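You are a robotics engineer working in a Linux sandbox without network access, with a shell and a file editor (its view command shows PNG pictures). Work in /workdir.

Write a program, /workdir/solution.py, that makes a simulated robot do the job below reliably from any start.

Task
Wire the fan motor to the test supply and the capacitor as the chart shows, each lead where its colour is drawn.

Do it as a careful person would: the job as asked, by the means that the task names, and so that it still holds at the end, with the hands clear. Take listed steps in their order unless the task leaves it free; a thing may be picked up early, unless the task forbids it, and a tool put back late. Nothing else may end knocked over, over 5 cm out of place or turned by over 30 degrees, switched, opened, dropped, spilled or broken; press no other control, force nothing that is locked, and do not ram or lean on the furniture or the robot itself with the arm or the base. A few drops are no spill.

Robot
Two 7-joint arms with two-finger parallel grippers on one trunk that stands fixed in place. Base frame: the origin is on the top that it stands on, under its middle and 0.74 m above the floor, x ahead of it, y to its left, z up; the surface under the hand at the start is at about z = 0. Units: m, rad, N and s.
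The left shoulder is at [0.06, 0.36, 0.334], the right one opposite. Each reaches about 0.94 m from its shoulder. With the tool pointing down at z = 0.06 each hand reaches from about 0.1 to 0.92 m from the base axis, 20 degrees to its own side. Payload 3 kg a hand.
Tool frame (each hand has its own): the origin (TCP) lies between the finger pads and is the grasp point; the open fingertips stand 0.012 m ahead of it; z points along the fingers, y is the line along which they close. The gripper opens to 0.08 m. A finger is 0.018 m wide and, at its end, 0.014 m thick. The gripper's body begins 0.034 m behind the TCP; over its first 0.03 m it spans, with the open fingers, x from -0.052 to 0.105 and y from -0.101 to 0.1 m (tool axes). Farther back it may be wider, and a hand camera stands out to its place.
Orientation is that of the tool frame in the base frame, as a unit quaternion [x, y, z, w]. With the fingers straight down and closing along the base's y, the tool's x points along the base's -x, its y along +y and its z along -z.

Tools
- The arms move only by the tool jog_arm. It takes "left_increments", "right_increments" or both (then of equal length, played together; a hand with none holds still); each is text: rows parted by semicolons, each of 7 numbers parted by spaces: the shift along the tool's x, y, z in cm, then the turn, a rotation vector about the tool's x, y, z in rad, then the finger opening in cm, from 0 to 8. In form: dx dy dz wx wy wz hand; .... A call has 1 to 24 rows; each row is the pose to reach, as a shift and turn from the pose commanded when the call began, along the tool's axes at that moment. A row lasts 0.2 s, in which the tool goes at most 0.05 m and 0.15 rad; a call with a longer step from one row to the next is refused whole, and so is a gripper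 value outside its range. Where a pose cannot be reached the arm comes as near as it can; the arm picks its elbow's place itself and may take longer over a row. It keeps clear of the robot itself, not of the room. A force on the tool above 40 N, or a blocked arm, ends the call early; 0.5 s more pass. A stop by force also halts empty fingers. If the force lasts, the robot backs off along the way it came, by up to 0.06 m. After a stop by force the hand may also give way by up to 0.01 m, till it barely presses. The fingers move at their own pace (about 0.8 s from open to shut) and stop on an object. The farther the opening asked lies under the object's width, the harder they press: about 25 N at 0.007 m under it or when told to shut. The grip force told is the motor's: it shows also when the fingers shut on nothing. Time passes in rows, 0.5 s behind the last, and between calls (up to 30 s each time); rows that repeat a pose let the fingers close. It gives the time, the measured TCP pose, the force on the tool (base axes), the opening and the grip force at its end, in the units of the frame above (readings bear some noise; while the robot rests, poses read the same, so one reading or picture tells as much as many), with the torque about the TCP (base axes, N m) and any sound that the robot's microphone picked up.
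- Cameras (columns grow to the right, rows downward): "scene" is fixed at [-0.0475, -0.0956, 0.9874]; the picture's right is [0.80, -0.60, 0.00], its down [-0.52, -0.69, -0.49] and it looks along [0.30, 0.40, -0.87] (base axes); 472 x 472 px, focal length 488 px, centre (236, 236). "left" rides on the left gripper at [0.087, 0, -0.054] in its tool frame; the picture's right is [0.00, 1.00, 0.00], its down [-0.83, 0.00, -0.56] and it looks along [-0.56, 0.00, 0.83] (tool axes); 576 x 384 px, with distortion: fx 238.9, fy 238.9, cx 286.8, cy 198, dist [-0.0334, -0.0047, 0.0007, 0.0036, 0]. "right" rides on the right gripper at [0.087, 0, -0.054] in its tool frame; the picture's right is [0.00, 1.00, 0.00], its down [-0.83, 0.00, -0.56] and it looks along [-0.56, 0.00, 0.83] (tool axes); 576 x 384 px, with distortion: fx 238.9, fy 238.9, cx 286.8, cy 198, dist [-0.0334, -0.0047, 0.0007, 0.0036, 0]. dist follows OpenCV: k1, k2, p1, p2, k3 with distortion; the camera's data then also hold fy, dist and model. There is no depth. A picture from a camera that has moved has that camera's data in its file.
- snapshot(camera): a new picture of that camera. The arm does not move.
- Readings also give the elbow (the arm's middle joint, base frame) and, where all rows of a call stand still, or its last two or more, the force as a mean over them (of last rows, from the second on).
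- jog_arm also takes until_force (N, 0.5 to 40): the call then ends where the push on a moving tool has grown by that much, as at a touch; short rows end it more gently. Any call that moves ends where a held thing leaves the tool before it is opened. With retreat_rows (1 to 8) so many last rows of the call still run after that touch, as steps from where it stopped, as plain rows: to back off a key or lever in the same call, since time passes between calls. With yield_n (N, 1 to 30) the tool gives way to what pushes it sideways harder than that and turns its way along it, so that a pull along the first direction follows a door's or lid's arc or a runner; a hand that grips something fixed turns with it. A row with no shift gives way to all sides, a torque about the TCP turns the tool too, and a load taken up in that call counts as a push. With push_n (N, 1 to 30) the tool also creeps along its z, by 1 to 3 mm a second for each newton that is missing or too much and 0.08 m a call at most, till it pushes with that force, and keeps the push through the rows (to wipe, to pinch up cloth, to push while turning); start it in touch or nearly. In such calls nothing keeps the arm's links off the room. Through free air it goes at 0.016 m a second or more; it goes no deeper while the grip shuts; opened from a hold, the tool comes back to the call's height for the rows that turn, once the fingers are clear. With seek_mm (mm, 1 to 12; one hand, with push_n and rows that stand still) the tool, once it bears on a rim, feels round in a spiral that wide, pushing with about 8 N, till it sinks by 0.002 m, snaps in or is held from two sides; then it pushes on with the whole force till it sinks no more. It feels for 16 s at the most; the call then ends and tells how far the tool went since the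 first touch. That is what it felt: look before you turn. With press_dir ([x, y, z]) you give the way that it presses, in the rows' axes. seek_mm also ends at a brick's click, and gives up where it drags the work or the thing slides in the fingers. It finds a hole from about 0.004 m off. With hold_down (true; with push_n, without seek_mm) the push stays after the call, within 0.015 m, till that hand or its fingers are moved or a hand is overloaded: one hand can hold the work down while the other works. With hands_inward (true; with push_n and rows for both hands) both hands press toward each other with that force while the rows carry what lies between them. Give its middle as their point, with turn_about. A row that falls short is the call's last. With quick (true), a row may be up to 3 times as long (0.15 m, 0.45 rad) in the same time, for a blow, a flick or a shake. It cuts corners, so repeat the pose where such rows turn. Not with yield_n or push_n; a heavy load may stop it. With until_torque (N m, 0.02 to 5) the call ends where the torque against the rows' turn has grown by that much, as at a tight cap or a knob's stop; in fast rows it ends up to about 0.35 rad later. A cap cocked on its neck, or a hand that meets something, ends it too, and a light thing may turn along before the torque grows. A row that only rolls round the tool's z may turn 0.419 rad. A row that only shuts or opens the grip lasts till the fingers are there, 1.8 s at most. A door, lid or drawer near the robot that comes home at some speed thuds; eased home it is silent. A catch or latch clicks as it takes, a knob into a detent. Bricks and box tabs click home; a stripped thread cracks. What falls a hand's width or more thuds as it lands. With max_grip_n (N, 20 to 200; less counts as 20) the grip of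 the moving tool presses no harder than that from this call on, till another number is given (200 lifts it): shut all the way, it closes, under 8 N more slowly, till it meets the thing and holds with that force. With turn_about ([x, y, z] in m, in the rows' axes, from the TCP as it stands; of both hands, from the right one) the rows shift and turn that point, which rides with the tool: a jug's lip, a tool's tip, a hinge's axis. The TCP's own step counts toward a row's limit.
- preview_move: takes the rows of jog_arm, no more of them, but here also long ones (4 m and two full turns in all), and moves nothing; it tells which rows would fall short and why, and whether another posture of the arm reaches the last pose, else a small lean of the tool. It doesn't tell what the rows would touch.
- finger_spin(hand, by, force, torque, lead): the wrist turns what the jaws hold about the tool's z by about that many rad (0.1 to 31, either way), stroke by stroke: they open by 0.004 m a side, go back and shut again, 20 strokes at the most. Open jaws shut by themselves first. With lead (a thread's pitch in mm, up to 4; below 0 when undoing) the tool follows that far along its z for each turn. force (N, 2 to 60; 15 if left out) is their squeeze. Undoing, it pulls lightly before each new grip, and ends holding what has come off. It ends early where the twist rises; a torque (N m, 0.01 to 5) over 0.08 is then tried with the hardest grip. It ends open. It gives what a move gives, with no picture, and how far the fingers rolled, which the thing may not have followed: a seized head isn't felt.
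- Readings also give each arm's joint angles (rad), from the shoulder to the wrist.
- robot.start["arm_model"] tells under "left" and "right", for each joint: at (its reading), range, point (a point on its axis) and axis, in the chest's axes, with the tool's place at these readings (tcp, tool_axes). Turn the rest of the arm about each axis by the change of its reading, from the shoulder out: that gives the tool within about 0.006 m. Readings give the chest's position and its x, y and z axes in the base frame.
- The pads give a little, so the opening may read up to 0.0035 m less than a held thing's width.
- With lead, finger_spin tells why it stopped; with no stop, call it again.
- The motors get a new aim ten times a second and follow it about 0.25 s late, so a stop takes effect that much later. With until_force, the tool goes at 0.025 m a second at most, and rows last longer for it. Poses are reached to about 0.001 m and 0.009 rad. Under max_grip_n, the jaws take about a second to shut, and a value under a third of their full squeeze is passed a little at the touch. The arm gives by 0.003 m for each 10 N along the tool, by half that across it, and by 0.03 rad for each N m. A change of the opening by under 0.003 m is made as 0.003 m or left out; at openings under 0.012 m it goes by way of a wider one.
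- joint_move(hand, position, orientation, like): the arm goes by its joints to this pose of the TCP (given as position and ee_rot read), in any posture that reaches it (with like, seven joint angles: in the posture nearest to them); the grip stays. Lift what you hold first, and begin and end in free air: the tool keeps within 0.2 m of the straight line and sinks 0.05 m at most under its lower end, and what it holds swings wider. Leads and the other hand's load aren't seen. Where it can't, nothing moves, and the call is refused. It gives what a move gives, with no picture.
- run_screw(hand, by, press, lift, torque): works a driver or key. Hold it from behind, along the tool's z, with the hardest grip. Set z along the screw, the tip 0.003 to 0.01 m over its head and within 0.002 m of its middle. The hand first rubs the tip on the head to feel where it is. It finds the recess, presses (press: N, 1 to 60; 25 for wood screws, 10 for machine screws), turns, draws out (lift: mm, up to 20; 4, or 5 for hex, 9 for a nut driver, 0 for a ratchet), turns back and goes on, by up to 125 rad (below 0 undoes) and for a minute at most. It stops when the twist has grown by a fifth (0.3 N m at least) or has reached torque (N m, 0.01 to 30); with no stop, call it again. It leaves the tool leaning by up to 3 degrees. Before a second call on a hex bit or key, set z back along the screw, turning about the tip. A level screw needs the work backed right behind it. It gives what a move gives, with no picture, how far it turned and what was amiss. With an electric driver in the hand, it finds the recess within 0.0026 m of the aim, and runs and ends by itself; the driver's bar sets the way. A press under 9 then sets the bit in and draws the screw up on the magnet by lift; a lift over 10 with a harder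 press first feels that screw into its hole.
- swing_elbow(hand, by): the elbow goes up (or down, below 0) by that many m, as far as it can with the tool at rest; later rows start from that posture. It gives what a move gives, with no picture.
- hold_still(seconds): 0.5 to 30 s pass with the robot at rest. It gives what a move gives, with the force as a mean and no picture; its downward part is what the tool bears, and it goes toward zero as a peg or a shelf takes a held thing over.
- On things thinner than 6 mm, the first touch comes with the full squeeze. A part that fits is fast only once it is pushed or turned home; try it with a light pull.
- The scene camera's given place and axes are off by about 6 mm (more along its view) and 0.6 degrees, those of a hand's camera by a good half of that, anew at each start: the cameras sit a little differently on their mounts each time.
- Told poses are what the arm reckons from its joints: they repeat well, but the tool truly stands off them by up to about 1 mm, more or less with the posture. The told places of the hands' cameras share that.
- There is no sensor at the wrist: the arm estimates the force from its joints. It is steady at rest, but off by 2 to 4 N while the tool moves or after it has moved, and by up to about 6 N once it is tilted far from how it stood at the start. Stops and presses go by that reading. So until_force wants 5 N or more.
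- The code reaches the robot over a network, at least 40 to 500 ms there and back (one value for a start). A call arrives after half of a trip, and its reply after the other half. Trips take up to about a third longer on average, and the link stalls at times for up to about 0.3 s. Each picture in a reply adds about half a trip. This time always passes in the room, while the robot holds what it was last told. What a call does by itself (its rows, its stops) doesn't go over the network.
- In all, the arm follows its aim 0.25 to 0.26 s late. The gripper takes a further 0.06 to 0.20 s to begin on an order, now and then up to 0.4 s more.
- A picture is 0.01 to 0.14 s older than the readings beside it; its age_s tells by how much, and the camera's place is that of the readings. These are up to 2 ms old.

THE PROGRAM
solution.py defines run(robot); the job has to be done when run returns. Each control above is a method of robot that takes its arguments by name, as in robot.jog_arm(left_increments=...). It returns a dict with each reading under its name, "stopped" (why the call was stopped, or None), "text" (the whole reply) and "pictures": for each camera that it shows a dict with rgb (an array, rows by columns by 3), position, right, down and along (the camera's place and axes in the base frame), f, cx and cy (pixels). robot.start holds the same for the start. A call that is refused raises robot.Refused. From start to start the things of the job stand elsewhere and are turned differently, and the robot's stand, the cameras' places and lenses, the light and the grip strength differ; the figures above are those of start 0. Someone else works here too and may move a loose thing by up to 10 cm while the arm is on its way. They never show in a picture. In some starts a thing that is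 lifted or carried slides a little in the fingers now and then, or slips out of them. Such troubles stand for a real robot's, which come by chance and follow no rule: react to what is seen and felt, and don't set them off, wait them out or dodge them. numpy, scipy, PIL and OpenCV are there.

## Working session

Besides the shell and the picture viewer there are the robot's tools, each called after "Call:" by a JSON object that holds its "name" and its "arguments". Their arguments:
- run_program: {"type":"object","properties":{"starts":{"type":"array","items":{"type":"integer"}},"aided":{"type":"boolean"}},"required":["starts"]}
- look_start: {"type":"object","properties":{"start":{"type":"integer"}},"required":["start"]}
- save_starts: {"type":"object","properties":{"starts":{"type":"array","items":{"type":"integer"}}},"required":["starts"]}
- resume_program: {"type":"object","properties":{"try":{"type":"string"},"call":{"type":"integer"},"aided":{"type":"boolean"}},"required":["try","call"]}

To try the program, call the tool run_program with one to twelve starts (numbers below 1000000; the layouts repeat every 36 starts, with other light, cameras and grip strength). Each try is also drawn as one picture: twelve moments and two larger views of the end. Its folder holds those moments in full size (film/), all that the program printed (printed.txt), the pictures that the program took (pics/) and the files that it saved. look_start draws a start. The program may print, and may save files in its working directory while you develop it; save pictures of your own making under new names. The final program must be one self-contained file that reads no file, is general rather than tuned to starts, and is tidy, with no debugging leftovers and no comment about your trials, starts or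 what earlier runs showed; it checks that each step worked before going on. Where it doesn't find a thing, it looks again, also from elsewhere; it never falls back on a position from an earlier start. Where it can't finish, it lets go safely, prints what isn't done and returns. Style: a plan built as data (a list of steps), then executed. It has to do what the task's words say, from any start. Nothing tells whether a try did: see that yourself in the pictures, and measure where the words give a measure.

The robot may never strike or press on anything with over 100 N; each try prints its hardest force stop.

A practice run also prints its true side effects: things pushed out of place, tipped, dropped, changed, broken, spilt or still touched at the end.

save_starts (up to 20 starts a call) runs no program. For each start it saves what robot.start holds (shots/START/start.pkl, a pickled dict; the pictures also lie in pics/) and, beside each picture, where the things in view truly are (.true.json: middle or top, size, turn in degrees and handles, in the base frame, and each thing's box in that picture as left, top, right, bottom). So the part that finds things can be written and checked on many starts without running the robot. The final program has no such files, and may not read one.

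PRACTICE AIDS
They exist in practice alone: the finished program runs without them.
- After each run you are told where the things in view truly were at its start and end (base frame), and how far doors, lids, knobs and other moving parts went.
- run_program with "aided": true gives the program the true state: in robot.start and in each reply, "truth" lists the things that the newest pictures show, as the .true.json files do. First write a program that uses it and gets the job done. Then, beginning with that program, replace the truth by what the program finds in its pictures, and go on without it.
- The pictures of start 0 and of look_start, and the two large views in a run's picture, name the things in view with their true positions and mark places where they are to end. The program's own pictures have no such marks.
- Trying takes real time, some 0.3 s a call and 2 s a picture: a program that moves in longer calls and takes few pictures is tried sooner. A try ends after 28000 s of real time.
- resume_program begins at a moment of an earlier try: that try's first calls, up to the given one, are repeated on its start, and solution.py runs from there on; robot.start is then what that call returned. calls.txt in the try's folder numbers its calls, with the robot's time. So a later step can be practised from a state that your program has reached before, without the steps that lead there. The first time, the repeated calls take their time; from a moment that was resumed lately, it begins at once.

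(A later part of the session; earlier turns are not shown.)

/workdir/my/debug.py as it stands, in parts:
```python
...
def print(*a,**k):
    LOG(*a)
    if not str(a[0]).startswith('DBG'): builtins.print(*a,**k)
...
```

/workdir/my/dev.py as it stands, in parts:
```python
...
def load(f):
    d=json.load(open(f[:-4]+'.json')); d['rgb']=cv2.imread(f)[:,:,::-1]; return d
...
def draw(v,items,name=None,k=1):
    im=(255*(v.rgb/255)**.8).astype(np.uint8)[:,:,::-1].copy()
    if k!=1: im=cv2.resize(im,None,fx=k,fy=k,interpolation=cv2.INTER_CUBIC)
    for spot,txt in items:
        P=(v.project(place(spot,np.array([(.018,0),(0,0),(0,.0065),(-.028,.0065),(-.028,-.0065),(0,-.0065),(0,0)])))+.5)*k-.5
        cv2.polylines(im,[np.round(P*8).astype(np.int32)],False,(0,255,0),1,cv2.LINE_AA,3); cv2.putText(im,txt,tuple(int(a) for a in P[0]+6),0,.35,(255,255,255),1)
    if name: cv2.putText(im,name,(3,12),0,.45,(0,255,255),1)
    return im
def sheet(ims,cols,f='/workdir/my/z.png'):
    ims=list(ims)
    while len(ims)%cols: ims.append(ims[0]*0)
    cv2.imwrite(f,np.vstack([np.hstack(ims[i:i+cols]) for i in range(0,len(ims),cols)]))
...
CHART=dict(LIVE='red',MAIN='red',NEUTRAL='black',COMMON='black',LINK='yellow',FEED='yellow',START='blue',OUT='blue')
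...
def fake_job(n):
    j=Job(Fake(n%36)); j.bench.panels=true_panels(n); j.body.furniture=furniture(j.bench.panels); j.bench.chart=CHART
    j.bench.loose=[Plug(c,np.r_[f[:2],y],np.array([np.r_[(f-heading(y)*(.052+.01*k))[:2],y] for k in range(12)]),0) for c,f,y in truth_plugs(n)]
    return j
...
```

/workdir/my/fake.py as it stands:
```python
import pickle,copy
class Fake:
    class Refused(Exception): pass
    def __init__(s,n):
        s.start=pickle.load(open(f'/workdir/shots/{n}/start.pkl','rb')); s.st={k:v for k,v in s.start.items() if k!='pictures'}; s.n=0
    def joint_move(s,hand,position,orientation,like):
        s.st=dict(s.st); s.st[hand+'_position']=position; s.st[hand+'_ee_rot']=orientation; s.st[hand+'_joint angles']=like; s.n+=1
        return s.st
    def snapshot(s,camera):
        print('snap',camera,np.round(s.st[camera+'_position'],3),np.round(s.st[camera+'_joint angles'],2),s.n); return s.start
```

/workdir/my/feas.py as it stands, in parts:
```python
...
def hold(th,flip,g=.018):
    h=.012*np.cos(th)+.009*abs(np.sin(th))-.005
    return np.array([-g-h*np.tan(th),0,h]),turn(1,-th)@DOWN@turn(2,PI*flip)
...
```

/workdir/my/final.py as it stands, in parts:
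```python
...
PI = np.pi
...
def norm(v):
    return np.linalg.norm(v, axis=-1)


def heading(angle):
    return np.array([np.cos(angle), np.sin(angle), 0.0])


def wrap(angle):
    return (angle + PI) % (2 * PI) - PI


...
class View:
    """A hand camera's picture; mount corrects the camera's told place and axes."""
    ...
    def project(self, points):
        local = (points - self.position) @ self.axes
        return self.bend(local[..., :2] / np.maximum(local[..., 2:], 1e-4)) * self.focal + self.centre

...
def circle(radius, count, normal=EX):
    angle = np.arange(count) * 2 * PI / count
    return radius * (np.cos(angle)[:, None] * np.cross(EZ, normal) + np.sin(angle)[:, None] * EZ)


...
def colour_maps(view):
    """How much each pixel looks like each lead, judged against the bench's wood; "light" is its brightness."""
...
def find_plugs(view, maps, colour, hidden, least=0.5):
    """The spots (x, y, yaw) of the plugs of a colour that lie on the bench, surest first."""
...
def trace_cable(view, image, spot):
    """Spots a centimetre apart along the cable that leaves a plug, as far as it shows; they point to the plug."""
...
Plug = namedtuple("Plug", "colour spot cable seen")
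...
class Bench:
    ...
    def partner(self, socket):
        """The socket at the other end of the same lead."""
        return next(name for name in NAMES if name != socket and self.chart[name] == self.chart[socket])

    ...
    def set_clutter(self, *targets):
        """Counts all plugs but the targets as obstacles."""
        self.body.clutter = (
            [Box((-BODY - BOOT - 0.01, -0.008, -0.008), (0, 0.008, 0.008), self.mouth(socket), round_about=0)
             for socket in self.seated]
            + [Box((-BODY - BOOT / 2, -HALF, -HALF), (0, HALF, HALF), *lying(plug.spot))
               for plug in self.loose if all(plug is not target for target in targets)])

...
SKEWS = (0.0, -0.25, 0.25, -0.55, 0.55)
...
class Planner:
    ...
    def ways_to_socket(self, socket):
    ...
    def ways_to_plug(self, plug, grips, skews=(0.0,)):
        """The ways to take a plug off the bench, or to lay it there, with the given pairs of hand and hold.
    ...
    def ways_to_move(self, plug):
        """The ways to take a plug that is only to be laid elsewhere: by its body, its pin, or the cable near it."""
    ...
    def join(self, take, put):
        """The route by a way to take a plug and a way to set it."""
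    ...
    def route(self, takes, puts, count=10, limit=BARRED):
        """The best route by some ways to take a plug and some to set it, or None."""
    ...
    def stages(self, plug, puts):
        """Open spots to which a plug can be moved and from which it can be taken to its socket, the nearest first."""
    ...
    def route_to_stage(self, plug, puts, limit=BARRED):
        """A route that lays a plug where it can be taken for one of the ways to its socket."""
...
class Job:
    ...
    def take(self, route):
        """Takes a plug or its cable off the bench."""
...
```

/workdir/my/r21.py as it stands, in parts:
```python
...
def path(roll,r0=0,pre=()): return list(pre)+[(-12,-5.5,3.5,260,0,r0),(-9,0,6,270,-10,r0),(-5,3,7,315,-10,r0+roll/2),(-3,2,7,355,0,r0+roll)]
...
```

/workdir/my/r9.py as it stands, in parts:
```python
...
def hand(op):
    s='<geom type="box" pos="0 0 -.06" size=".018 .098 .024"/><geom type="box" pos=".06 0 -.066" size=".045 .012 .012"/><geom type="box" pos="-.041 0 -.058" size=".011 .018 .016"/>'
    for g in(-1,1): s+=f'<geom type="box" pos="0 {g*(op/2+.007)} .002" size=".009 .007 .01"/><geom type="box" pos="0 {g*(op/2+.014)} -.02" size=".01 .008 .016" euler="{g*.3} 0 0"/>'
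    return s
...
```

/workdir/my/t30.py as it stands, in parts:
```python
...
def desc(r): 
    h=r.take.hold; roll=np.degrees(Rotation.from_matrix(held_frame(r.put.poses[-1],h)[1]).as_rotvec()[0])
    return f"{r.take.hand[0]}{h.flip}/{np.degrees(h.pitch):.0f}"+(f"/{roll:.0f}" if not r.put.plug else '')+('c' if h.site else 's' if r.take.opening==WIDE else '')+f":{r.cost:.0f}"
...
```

```bash
cd /workdir && cat my/dev.py; cat > my/t100.py <<'EOF'
exec(open('/workdir/my/t30.py').read().split("def one")[0]); P=builtins.print
def mk(n,s,x,y,yaw,extra=()):
    j=fake_job(n); b=j.bench; b.seated={b.partner(s),*extra}|({'LINK','FEED'} if s=='OUT' else set())
    spot=np.array([x,y,np.radians(yaw)])
    cable=np.array([np.r_[(spot-d*heading(spot[2]))[:2],spot[2]] for d in np.arange(.045,.1,.01)])
    H=Plug(CHART[s],spot,cable,0); b.loose=[H]; return j,H
if __name__=='__main__':
  for n,s,x,y,yaw,extra in ((1,'FEED',.198,.183,-84,()),(1,'FEED',.167,.176,-91,('START','OUT')),(1,'FEED',.167,.176,-91,()),(1,'FEED',.125,.19,-150,())):
    j,H=mk(n,s,x,y,yaw,extra); pl=j.planner; t=time.time(); puts=pl.ways_to_socket(s)
    P(s,x,y,yaw,extra,'puts',sorted({(w.hand[0],w.hold.flip,round(w.hold.pitch*57.3)) for w in puts}))
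    j.bench.set_clutter(H); T=pl.ways_to_plug(H,{p[:2] for p in puts},SKEWS); P(' direct takes',[(w.hand[0],w.hold.flip,round(w.hold.pitch*57.3),round(w.costs.min(),1)) for w in T])
    M=pl.ways_to_move(H); P(' moves',[(w.hand[0],w.hold.flip,round(w.hold.pitch*57.3),w.hold.back,round(w.costs.min(),1)) for w in M[:14]])
    P(' stages',[(x.spot*[100,100,180/PI]).round(1).tolist() for x in islice(pl.stages(H,puts),12)])
    r=pl.route_to_stage(H,puts); P(' ',r and (desc(r),r.take.hold.back,r.put.plug and (r.put.plug.spot*[100,100,180/PI]).round(1)),round(time.time()-t))
EOF
OMP_NUM_THREADS=1 python my/t100.py
```

```text
import glob,json,sys,time,pickle,os
for f in ('src/core','src/motion','src/vision','src/leads','src/panels','src/bench','src/plan','src/task'): exec(open(f'/workdir/{f}.py').read())
np.set_printoptions(precision=4,suppress=True,linewidth=170)
def load(f):
    d=json.load(open(f[:-4]+'.json')); d['rgb']=cv2.imread(f)[:,:,::-1]; return d
def pics(run,cam='left'): return [f for f in sorted(glob.glob(f'/workdir/runs/{run}/pics/*_{cam}.png')) if '/000_' not in f]
def truth_plugs(n):
    out={}
    for f in glob.glob(f'/workdir/shots/{n%36}/pics/*.true.json')+glob.glob(f'/workdir/runs/007_start{n}/pics/*.true.json'):
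        for t in json.load(open(f))['things']:
            if t['name'].endswith(' plug') and 'yaw' in t:
                d=heading(np.radians(t['yaw']+90)); out[tuple(np.round(t['centre'][:2],2))]=(t['name'].split()[0],np.array(t['centre'])*[1,1,0]+[0,0,.0065]+.012*d,np.arctan2(d[1],d[0]))
    return list(out.values())
OFFS={**{n:(0,0) for n in range(36)},4:(-.05,-.05),32:(-.05,0),10:(-.05,.05),27:(-.05,.05),29:(-.05,.05),2:(0,-.05),11:(0,-.05),25:(0,-.05)}
def draw(v,items,name=None,k=1):
    im=(255*(v.rgb/255)**.8).astype(np.uint8)[:,:,::-1].copy()
    if k!=1: im=cv2.resize(im,None,fx=k,fy=k,interpolation=cv2.INTER_CUBIC)
    for spot,txt in items:
        P=(v.project(place(spot,np.array([(.018,0),(0,0),(0,.0065),(-.028,.0065),(-.028,-.0065),(0,-.0065),(0,0)])))+.5)*k-.5
        cv2.polylines(im,[np.round(P*8).astype(np.int32)],False,(0,255,0),1,cv2.LINE_AA,3); cv2.putText(im,txt,tuple(int(a) for a in P[0]+6),0,.35,(255,255,255),1)
    if name: cv2.putText(im,name,(3,12),0,.45,(0,255,255),1)
    return im
def sheet(ims,cols,f='/workdir/my/z.png'):
    ims=list(ims)
    while len(ims)%cols: ims.append(ims[0]*0)
    cv2.imwrite(f,np.vstack([np.hstack(ims[i:i+cols]) for i in range(0,len(ims),cols)]))
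def crop(v,spot,txt='',half=.04,S=250,img=None):
    c=v.project(place(spot,np.array([(-.01,0)])))[0]; h=max(int(half*v.focal[0]/abs((place(spot,np.zeros((1,2)))[0]-v.position)@v.axes[:,2])),12); k=S/(2*h); x0,y0=int(c[0])-h,int(c[1])-h
    src=(255*(v.rgb/255)**.8).astype(np.uint8)[:,:,::-1] if img is None else cv2.cvtColor((np.clip(img,0,1)*255).astype(np.uint8),cv2.COLOR_GRAY2BGR)
    im=cv2.resize(cv2.copyMakeBorder(src,400,400,400,400,0)[y0+400:y0+400+2*h,x0+400:x0+400+2*h],(S,S),interpolation=cv2.INTER_CUBIC)
    P=(v.project(place(spot,np.array([(.018,0),(0,.0065),(-.028,.0065),(-.028,-.0065),(0,-.0065)])))+.5-[x0,y0])*k-.5
    for p in P: cv2.circle(im,tuple(int(round(a)) for a in p),1,(0,255,0),-1)
    cv2.putText(im,txt,(3,12),0,.4,(0,255,255),1); return im
def overlay(v,B,k=2,g=.7):
    im=cv2.resize((255*(v.rgb/255)**g).astype(np.uint8)[:,:,::-1],None,fx=k,fy=k,interpolation=cv2.INTER_CUBIC)
    def line(P):
        if (((P-v.position)@v.axes[:,2])<.03).any(): return
        cv2.polylines(im,[np.round(((v.project(P)+.5)*k-.5)*8).astype(np.int32)],False,(0,255,0),1,cv2.LINE_AA,3)
    for b in B:
        if b.round_about is not None:
            a=np.linspace(0,2*PI,30); j=b.round_about
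            for s in (-1,1):
                L=np.zeros((30,3)); L[:,j]=s*b.half[j]; L[:,j-1]=np.cos(a)*b.half[j-1]; L[:,j-2]=np.sin(a)*b.half[j-1]; line(b.middle+L@b.axes.T)
            continue
        for j in range(3):
            for s in ((1,1),(1,-1),(-1,1),(-1,-1)):
                L=np.zeros((8,3)); L[:,j]=np.linspace(-1,1,8); L[:,j-1],L[:,j-2]=s; line(b.middle+(L*b.half)@b.axes.T)
    return im

def DEBUG(*a): pass
def true_panels(n):
    ox,oy=OFFS[n%36]; return np.array([[.26+ox,.645+oy],[.26+ox,.49+oy],[.26+ox,.225+oy]])
CHART=dict(LIVE='red',MAIN='red',NEUTRAL='black',COMMON='black',LINK='yellow',FEED='yellow',START='blue',OUT='blue')
exec(open('/workdir/my/fake.py').read())
def fake_job(n):
    j=Job(Fake(n%36)); j.bench.panels=true_panels(n); j.body.furniture=furniture(j.bench.panels); j.bench.chart=CHART
    j.bench.loose=[Plug(c,np.r_[f[:2],y],np.array([np.r_[(f-heading(y)*(.052+.01*k))[:2],y] for k in range(12)]),0) for c,f,y in truth_plugs(n)]
    return j
def scatter(x,y,c,xr,yr,cr,W=560,H=380,gx=None,gy=None):
    im=np.full((H,W,3),255,np.uint8); X=lambda v:int((v-xr[0])/(xr[1]-xr[0])*W); Y=lambda v:int(H-(v-yr[0])/(yr[1]-yr[0])*H)
    for v in np.arange(np.ceil(xr[0]/gx)*gx,xr[1],gx): cv2.line(im,(X(v),0),(X(v),H),(215,)*3); cv2.putText(im,'%g'%round(v,4),(X(v)+2,H-3),0,.35,(0,0,0))
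    for v in np.arange(np.ceil(yr[0]/gy)*gy,yr[1],gy): cv2.line(im,(0,Y(v)),(W,Y(v)),(215,)*3); cv2.putText(im,'%g'%round(v,4),(2,Y(v)-2),0,.35,(0,0,0))
    col=cv2.applyColorMap((ramp(np.array(c,float),*cr)*255).astype(np.uint8)[:,None],cv2.COLORMAP_JET)[:,0]
    for a,b,k in zip(x,y,col): cv2.circle(im,(X(a),Y(b)),2,[int(v*.85) for v in k],-1)
    return im
FEED 0.198 0.183 -84 () puts [('l', 0, 5), ('l', 0, 10), ('l', 0, 18), ('l', 1, 0), ('l', 1, 11), ('l', 1, 20), ('r', 0, 5), ('r', 0, 10), ('r', 0, 18), ('r', 0, 25), ('r', 0, 31), ('r', 1, 11), ('r', 1, 20), ('r', 1, 35)]
 direct takes []
 moves [('l', 0, -40, 0.012, np.float64(2.5)), ('r', 0, -40, 0.012, np.float64(3.1)), ('l', 1, -15, 0.012, np.float64(3.4)), ('r', 0, -20, 0.012, np.float64(3.5)), ('r', 0, -40, 0.022, np.float64(3.7)), ('r', 0, -40, 0.012, np.float64(3.7)), ('r', 1, -15, 0.012, np.float64(3.8)), ('r', 0, -40, 0.022, np.float64(4.0)), ('l', 0, -20, 0.012, np.float64(4.1)), ('l', 0, -40, 0.022, np.float64(4.2)), ('l', 0, -40, 0.022, np.float64(4.7)), ('r', 0, -20, 0.022, np.float64(4.9)), ('l', 0, -20, 0.022, np.float64(5.1)), ('l', 0, -40, 0.012, np.float64(5.3))]
 stages [[17.0, 13.5, -100.0], [19.6, 14.1, -40.0], [9.8, 14.3, -100.0], [12.3, 15.4, -160.0], [12.2, 16.4, -40.0], [24.5, 31.0, -130.0], [34.5, 31.0, -70.0], [17.0, 53.5, -70.0], [22.0, 21.0, -10.0], [12.0, 58.5, -100.0], [42.0, 31.0, -100.0], [4.5, 56.0, -100.0]]
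  ('l0/-40s:4', 0.012, array([  17. ,   13.5, -100. ])) 9
FEED 0.167 0.176 -91 ('START', 'OUT') puts [('l', 0, 5), ('l', 0, 10), ('l', 0, 18), ('l', 1, 0), ('r', 0, 5), ('r', 0, 10), ('r', 0, 18)]
 direct takes []
 moves [('l', 0, -40, 0.012, np.float64(1.0)), ('r', 0, -40, 0.012, np.float64(1.7)), ('r', 0, -20, 0.012, np.float64(2.8)), ('l', 1, -15, 0.012, np.float64(2.9)), ('r', 1, -15, 0.012, np.float64(3.0)), ('l', 0, -40, 0.012, np.float64(3.1)), ('r', 0, -40, 0.022, np.float64(3.4)), ('r', 0, -40, 0.012, np.float64(3.5)), ('r', 0, -20, 0.012, np.float64(3.5)), ('l', 0, -20, 0.012, np.float64(3.6)), ('r', 0, -20, 0.022, np.float64(3.6)), ('r', 1, -15, 0.012, np.float64(3.7)), ('l', 1, -15, 0.012, np.float64(3.9)), ('r', 0, -20, 0.022, np.float64(4.1))]
 stages [[14.5, 13.5, -100.0], [22.0, 12.2, -100.0], [15.1, 15.2, -40.0], [7.7, 15.3, -130.0], [14.7, 15.0, -160.0], [24.5, 31.0, -130.0], [14.5, 53.5, -100.0], [9.5, 58.5, -100.0], [37.0, 31.0, -100.0], [2.0, 53.5, -100.0], [14.5, 63.5, -100.0], [44.5, 36.0, -130.0]]
  ('r0/-20s:6', 0.012, array([  14.7,   15. , -160. ])) 20
FEED 0.167 0.176 -91 () puts [('l', 0, 5), ('l', 0, 10), ('l', 0, 18), ('l', 1, 0), ('l', 1, 11), ('l', 1, 20), ('r', 0, 5), ('r', 0, 10), ('r', 0, 18), ('r', 0, 25), ('r', 0, 31), ('r', 1, 11), ('r', 1, 20), ('r', 1, 35)]
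 direct takes []
 moves [('l', 0, -40, 0.012, np.float64(1.0)), ('r', 0, -40, 0.012, np.float64(1.7)), ('r', 0, -20, 0.012, np.float64(2.8)), ('l', 1, -15, 0.012, np.float64(2.9)), ('r', 1, -15, 0.012, np.float64(3.0)), ('l', 0, -40, 0.012, np.float64(3.1)), ('r', 0, -40, 0.022, np.float64(3.3)), ('r', 0, -40, 0.012, np.float64(3.5)), ('r', 0, -20, 0.012, np.float64(3.5)), ('l', 0, -20, 0.012, np.float64(3.6)), ('r', 0, -20, 0.022, np.float64(3.6)), ('r', 1, -15, 0.012, np.float64(3.6)), ('l', 1, -15, 0.012, np.float64(3.9)), ('r', 0, -20, 0.022, np.float64(4.1))]
 stages [[17.0, 13.5, -100.0], [9.8, 14.3, -100.0], [19.6, 14.1, -40.0], [12.3, 15.4, -160.0], [12.2, 16.4, -40.0], [24.5, 31.0, -130.0], [14.5, 53.5, -100.0], [9.5, 58.5, -100.0], [14.5, 21.0, -190.0], [42.0, 31.0, -100.0], [19.9, 18.3, 20.0], [2.0, 53.5, -100.0]]
  ('l0/-40:2', 0.012, array([  17. ,   13.5, -100. ])) 11
FEED 0.125 0.19 -150 () puts [('l', 0, 5), ('l', 0, 10), ('l', 0, 18), ('l', 1, 0), ('l', 1, 11), ('l', 1, 20), ('r', 0, 5), ('r', 0, 10), ('r', 0, 18), ('r', 0, 25), ('r', 0, 31), ('r', 1, 11), ('r', 1, 20), ('r', 1, 35)]
 direct takes [('l', 1, 20, np.float64(5.2)), ('r', 1, 35, np.float64(4.8)), ('r', 1, 20, np.float64(5.3)), ('r', 1, 35, np.float64(4.7))]
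 moves [('r', 0, -20, 0.012, np.float64(4.0)), ('r', 0, -20, 0.022, np.float64(4.0)), ('r', 1, -15, 0.012, np.float64(4.2)), ('r', 1, -15, 0.022, np.float64(4.4)), ('l', 1, 20, 0.022, np.float64(4.7)), ('l', 1, -15, 0.022, np.float64(4.7)), ('r', 1, 20, 0.022, np.float64(4.9)), ('l', 1, -15, 0.012, np.float64(5.2)), ('r', 0, -20, -0.013, np.float64(7.5)), ('r', 1, -15, -0.013, np.float64(7.7)), ('r', 0, 0, -0.013, np.float64(8.9)), ('r', 1, 0, -0.013, np.float64(8.9)), ('r', 1, -15, -0.013, np.float64(10.7))]
 stages [[12.3, 15.4, -160.0], [17.0, 13.5, -100.0], [14.5, 21.0, -190.0], [9.8, 14.3, -100.0], [24.5, 31.0, -130.0], [9.5, 56.0, -160.0], [19.6, 14.1, -40.0], [44.5, 36.0, -130.0], [7.9, 20.8, -220.0], [32.0, 36.0, -190.0], [9.5, 63.5, -160.0], [2.0, 53.5, -130.0]]
  ('r1/20s:7', 0.022, array([  12.3,   15.4, -160. ])) 10
```

```bash
cd /workdir && cat > my/t101.py <<'EOF'
exec(open('/workdir/my/t100.py').read().split("if __name__")[0])
n,s=int(sys.argv[1]),sys.argv[2]
j,H=mk(n,s,.2,.1,-90); pl=j.planner; puts=pl.ways_to_socket(s); ox,oy=OFFS[n]
def cell(a):
    x,y,yaw=a; H2=H._replace(spot=np.array([x,y,np.radians(yaw)]),cable=H.cable[:0]); j.bench.loose=[H2]; j.bench.set_clutter(H2)
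    T=pl.ways_to_plug(H2,{p[:2] for p in puts},SKEWS)
    if not T: return '     .     '
    r=pl.route(T,puts); return '%-11s'%(desc(r).replace('/','',1) if r else 'take only')[:11]
X=(.11,.13,.15,.17,.19,.21,.23); Y=np.array((.21,.195,.18,.165,.15))+oy
with Pool(2) as p:
    for yaw in map(int,sys.argv[3:]):
        P('yaw',yaw,'   '.join('%9.2f'%x for x in X))
        for y in Y: P('   y %.3f'%y,*p.map(cell,[(x,y,yaw) for x in X],1),flush=True)
EOF
time OMP_NUM_THREADS=1 python my/t101.py 1 FEED -150 -120 -100 -80 -50
```

```text
yaw -150      0.11        0.13        0.15        0.17        0.19        0.21        0.23
   y 0.210      .           .      r120/40s:9  r111/46s:13      .           .           .     
   y 0.195      .      r120/40s:10 r120/40s:8  r111/46s:13      .           .           .     
   y 0.180 r135/40s:10 r120/40s:8  r120/40s:8  r111/46:12       .           .           .     
   y 0.165 r135/40s:9  r120/40s:8  r120/40:7   r111/46:11       .           .           .     
   y 0.150 r120/40s:8  r120/40:6   r120/40:6   r120/40s:8  l10/-46s:22      .           .     
yaw -120      0.11        0.13        0.15        0.17        0.19        0.21        0.23
   y 0.210      .           .           .           .           .           .           .     
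   y 0.195      .           .           .           .           .           .           .     
   y 0.180      .           .           .      r120/40s:11 take only        .           .     
   y 0.165      .      r111/46s:14 take only   r120/40s:10 l10/-46s:25      .           .     
   y 0.150 r111/46:12  r120/40s:9  r120/40s:8  r120/40s:8  l10/-46:21       .           .     
yaw -100      0.11        0.13        0.15        0.17        0.19        0.21        0.23
   y 0.210      .           .           .           .           .           .           .     
   y 0.195      .           .           .           .           .           .           .     
   y 0.180      .           .      r111/46:15       .           .           .           .     
   y 0.165 take only   r111/46:17  r111/46:13  r111/46s:14 l10/-46s:26      .           .     
   y 0.150 r111/46s:16 r111/46:12  r120/40s:11 r120/40s:9  r111/46s:13      .           .     
yaw -80      0.11        0.13        0.15        0.17        0.19        0.21        0.23
   y 0.210      .           .           .           .      r111/46s:24      .           .     
   y 0.195      .           .           .           .           .           .           .     
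   y 0.180      .           .      r111/46s:17      .           .           .           .     
   y 0.165      .      r111/46s:17 r111/46s:14 r111/46s:20      .           .           .     
   y 0.150 take only   r111/46s:14 r120/40s:10 r111/46s:14 l10/-46s:25      .           .     
yaw -50      0.11        0.13        0.15        0.17        0.19        0.21        0.23
   y 0.210      .           .           .           .           .           .           .     
   y 0.195      .           .           .           .           .           .           .     
   y 0.180      .           .           .      l05/15s:14  l05/15s:10  l05/15s:10  r120/40s:18
   y 0.165      .      l05/15s:13  l05/15s:13  l05/10s:11  l05/15s:9   l05/10s:10  r120/40s:11
   y 0.150 l05/15s:15  l05/15s:12  l05/10s:12  l05/10s:11  l05/15s:9   l05/10s:9   r120/40s:9 
real	3m38.592s
user	6m10.797s
sys	0m0.797s
```

```bash
cd /workdir && python - <<'EOF'
import pickle
d=pickle.load(open('runs/065_start281/snap11.pkl','rb'))
for t in d['truth']:
    if 'yellow' in t['name']: print(t)
EOF
grep -n "def trace_cable" -A32 src/leads.py; ls runs/*/snap10.pkl | wc -l; du -sh runs; df -h /workdir | tail -1
```

```text
{'name': 'yellow patch lead', 'centre': [0.224, 0.054, 0.004], 'corners': [[0.272, 0.018, 0.006], [0.336, 0.102, 0.007], [0.112, 0.135, 0.007], [0.188, 0.024, 0.004]], 'top_z': 0.007}
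{'name': 'yellow plug', 'centre': [0.09, 0.153, 0.007], 'size': [0.013, 0.013, 0.06], 'yaw': 50.0, 'tilt': 90, 'foot_top_z': [0.0, 0.013]}
{'name': 'yellow plug', 'centre': [0.344, 0.13, 0.007], 'size': [0.013, 0.013, 0.06], 'yaw': -16.0, 'tilt': 90, 'foot_top_z': [0.0, 0.013]}
130:def trace_cable(view, image, spot):
131-    """Spots a centimetre apart along the cable that leaves a plug, as far as it shows; they point to the plug."""
132-    trails = np.r_[place(spot, np.array([(-BODY - BOOT, 0)]))[0, :2], spot[2]][None, None]
133-    scores, bends = np.zeros((1, 1)), np.linspace(-0.45, 0.45, 13)
134-    for _ in range(28):
135-        last = np.repeat(trails[:, -1], len(bends), 0)
136-        bend = np.tile(bends, len(trails))
137-        way = last[:, 2] + bend / 2
138-        steps = last + np.c_[-0.01 * np.cos(way), -0.01 * np.sin(way), bend]
139-        total = np.repeat(scores[:, -1], len(bends)) + cable_match(view, image, steps) - 0.09 - 0.6 * bend ** 2
140-        order = np.argsort(-total)
141-        cells = np.round(steps[order] / [0.0012, 0.0012, 0.1])
142-        kept = order[np.sort(np.unique(cells, axis=0, return_index=True)[1])[:60]]
143-        trails = np.concatenate([trails[kept // len(bends)], steps[kept, None]], 1)
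144-        scores = np.c_[scores[kept // len(bends)], total[kept]]
145-    best, end = np.unravel_index(scores.argmax(), scores.shape)
146-    return trails[best, 1:end + 1]
147-
148-
149-def fit_cable(view, image, spot):
150-    """The spot on a cable that is nearest to the given one, and how sure that is."""
151-    side, bend = grid(np.arange(-0.02, 0.021, 0.001), np.arange(-0.5, 0.51, 0.05)).T
152-    spots = spot + np.c_[-side * np.sin(spot[2]), side * np.cos(spot[2]), bend]
153-    along = np.c_[np.cos(spots[:, 2]), np.sin(spots[:, 2]), 0 * side]
154-    match = np.mean([cable_match(view, image, spots + along * step) for step in (-0.012, 0, 0.012)], 0)
155-    best = (match - 8 * np.abs(side) - 0.1 * np.abs(bend)).argmax()
156-    return spots[best], 1.5 * match[best]
165
6.1G	runs
/dev/vda        252G  7.8G   74G  10% /
```

```bash
cd /workdir && cat > my/t102.py <<'EOF'
exec(open('/workdir/my/dev.py').read())
import re,collections
rows=[]
for lg in sorted(glob.glob('/workdir/runs/0[4-6]*/log.txt')):
    d0=os.path.dirname(lg)
    for l in open(lg):
        m=re.match(r'GO (\w+)\(([-\d.]+),([-\d.]+),([-\d]+)\).*-> socket.*snap (\d+)',l)
        if not m: continue
        c=m[1]; f=f'{d0}/snap{int(m[5])+1:02d}.pkl'
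        if not os.path.exists(f): continue
        d=pickle.load(open(f,'rb'))
        if any(CHART[s]==c for s in d['seated']): continue
        L=[p for p in d['loose'] if p[0]==c]
        if not L: continue
        me=min(L,key=lambda p:norm(p[1][:2]-[float(m[2]),float(m[3])])); mate=[p for p in L if p is not me]
        T=lambda p: (round(float(p[2][-1,2]-p[1][2]),1),len(p[2])) if len(p[2]) else (0,0)
        roll=None
        if d['truth']:
            tt=[t for t in d['truth'] if t['name']==c+' plug' and 'yaw' in t]
            if tt: t=min(tt,key=lambda t:norm(np.array(t['centre'][:2])-me[1][:2])); roll=round(np.degrees(wrap(np.radians(t['yaw']+90)-me[1][2]))/90)*90
        rows.append((d0[-12:],c,T(me),[T(p) for p in mate],roll))
print(len(rows),collections.Counter(round(r[2][0]) for r in rows),collections.Counter(r[4] for r in rows))
for r in rows:
    if r[2][0]>0.8 or r[4] or (r[3] and r[3][0][0]<-.8): print(r)
EOF
python my/t102.py
cat > my/t103.py <<'EOF'
exec(open('/workdir/my/dev.py').read())
ims=[]
for run,c,names in (('068_start361','yellow','093 143 150 153 160 172 183'),('068_start369','yellow','040 080 085 095 101'),('068_start361','black','366 370 380 384'),('068_start361','red','347 362 451 455')):
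    for n in names.split():
        v=View(load(f'/workdir/runs/{run}/pics/{n}_left.png')); maps=colour_maps(v); out=[]; it=[]
        for spot,_ in find_plugs(v,maps,c,lambda p:np.zeros(len(p),bool),.65)[:2]:
            cb=trace_cable(v,maps[c],spot); t=round(float(cb[-1,2]-spot[2]),1) if len(cb) else 0; it.append((spot,f'{t}/{len(cb)}')); out.append(cb)
        im=draw(v,it,run[-3:]+' '+n)
        for cb in out:
            for p in v.project(np.c_[cb[:,:2],0*cb[:,0]+.003]): cv2.circle(im,tuple(int(a) for a in p),2,(255,0,255),-1)
        ims.append(cv2.resize(im,(432,288),interpolation=cv2.INTER_AREA)); print(run,c,n,[((s*[100,100,57.3]).round().tolist(),t) for s,t in it])
sheet(ims,4)
EOF
python my/t103.py
```

```text
587 Counter({0: 228, -3: 221, -2: 68, -1: 29, 1: 13, 2: 11, -5: 8, 4: 4, -4: 4, 6: 1}) Counter({None: 289, 0: 280, 180: 11, -180: 6, -90: 1})
('s/040_start1', 'black', (4.0, 28), [(-4.0, 28)], 180)
('s/040_start1', 'red', (1.7, 28), [(-2.1, 28)], 180)
('s/040_start1', 'red', (-0.1, 14), [(-1.8, 28)], 180)
('/040_start11', 'yellow', (1.0, 5), [(2.3, 28)], 0)
('/040_start16', 'red', (0.3, 14), [(-1.7, 28)], 180)
('/040_start16', 'red', (-0.5, 13), [(0.1, 7)], 180)
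('/040_start16', 'red', (-0.7, 13), [(0.1, 7)], -180)
('s/040_start2', 'red', (1.2, 20), [(0.4, 19)], 180)
('s/043_start1', 'black', (0.3, 15), [(-2.3, 17)], -180)
('s/043_start1', 'red', (1.8, 28), [(-2.1, 28)], 180)
('/043_start11', 'red', (0.8, 17), [(0.1, 12)], 180)
('/044_start30', 'blue', (4.0, 28), [(-4.0, 28)], -180)
('/049_start37', 'black', (4.0, 28), [(-4.0, 28)], None)
('/049_start37', 'red', (1.9, 28), [(-2.0, 28)], None)
('/049_start52', 'black', (1.0, 12), [(0.8, 15)], None)
('/049_start61', 'blue', (5.9, 28), [(3.3, 28)], None)
('/050_start79', 'black', (1.5, 15), [(0.8, 28)], None)
('/050_start97', 'blue', (1.3, 10), [(-0.8, 13)], None)
('/054_start66', 'blue', (-0.2, 15), [(-1.1, 15)], None)
('/055_start73', 'black', (-3.5, 28), [(-4.0, 28)], None)
('/055_start73', 'red', (1.9, 28), [(-2.1, 28)], None)
('056_start145', 'black', (4.0, 28), [(3.3, 28)], None)
('056_start145', 'black', (2.2, 19), [(1.4, 18)], None)
('/057_start27', 'yellow', (0.1, 17), [(-0.4, 20)], -90)
('061_start248', 'black', (0.2, 9), [(-1.2, 18)], None)
('063_start137', 'blue', (1.9, 24), [], 0)
('064_start243', 'yellow', (1.0, 4), [(0.2, 3)], 0)
('064_start243', 'blue', (1.6, 28), [], 0)
('064_start281', 'blue', (-2.4, 22), [(0.8, 28)], 180)
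('064_start281', 'yellow', (1.8, 19), [(3.8, 28)], 0)
('064_start281', 'blue', (0.8, 25), [(-0.1, 28)], -180)
('064_start281', 'blue', (-2.7, 28), [(-0.9, 10)], 0)
('064_start315', 'yellow', (-2.6, 28), [(0.6, 28)], -180)
('064_start315', 'yellow', (-0.1, 3), [(0.4, 19)], 180)
('064_start317', 'yellow', (-0.2, 1), [(-2.8, 28)], -180)
('064_start317', 'yellow', (0.0, 1), [], 180)
('065_start281', 'yellow', (1.8, 22), [(0.5, 19)], 0)
('066_start281', 'yellow', (1.8, 22), [(0.3, 18)], 0)
068_start361 yellow 093 [([10.0, 22.0, 90.0], '-0.2/6'), ([18.0, 18.0, 83.0], '-0.2/7')]
068_start361 yellow 143 [([15.0, 12.0, 126.0], '0.5/2')]
068_start361 yellow 150 [([14.0, 13.0, 125.0], '6.1/28')]
068_start361 yellow 153 [([23.0, -3.0, 291.0], '-4.3/28')]
068_start361 yellow 160 [([14.0, 13.0, 124.0], '6.2/28')]
068_start361 yellow 172 [([23.0, -7.0, 292.0], '-4.2/28'), ([15.0, 9.0, 107.0], '4.0/18')]
068_start361 yellow 183 [([16.0, 9.0, 107.0], '-0.2/14')]
068_start369 yellow 040 [([17.0, 11.0, 89.0], '3.3/28'), ([22.0, 11.0, 90.0], '-3.3/28')]
068_start369 yellow 080 [([23.0, 11.0, 90.0], '0.1/19'), ([21.0, 10.0, 98.0], '-0.1/18')]
068_start369 yellow 085 [([21.0, 10.0, 98.0], '-0.2/24'), ([23.0, 11.0, 91.0], '-0.3/25')]
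068_start369 yellow 095 [([25.0, 8.0, 114.0], '-0.2/28'), ([28.0, 10.0, 85.0], '0.3/28')]
068_start369 yellow 101 [([30.0, 11.0, 87.0], '-2.5/21'), ([26.0, 8.0, 134.0], '-3.2/19')]
068_start361 black 366 [([12.0, 82.0, 201.0], '-1.1/17'), ([14.0, 80.0, 233.0], '-1.8/16')]
068_start361 black 370 [([11.0, 82.0, 203.0], '-3.3/28'), ([13.0, 80.0, 233.0], '-2.0/17')]
068_start361 black 380 [([11.0, 81.0, 225.0], '-4.2/28'), ([9.0, 88.0, 181.0], '4.1/28')]
068_start361 black 384 [([9.0, 89.0, 178.0], '-0.5/8'), ([18.0, 84.0, 329.0], '0.5/28')]
068_start361 red 347 [([19.0, 68.0, 310.0], '0.1/12'), ([22.0, 73.0, 314.0], '-0.1/11')]
068_start361 red 362 [([48.0, 78.0, 278.0], '0.2/2')]
068_start361 red 451 [([49.0, 78.0, 286.0], '0.6/15'), ([28.0, 89.0, 209.0], '-0.0/10')]
068_start361 red 455 [([48.0, 78.0, 280.0], '-0.2/12')]
```

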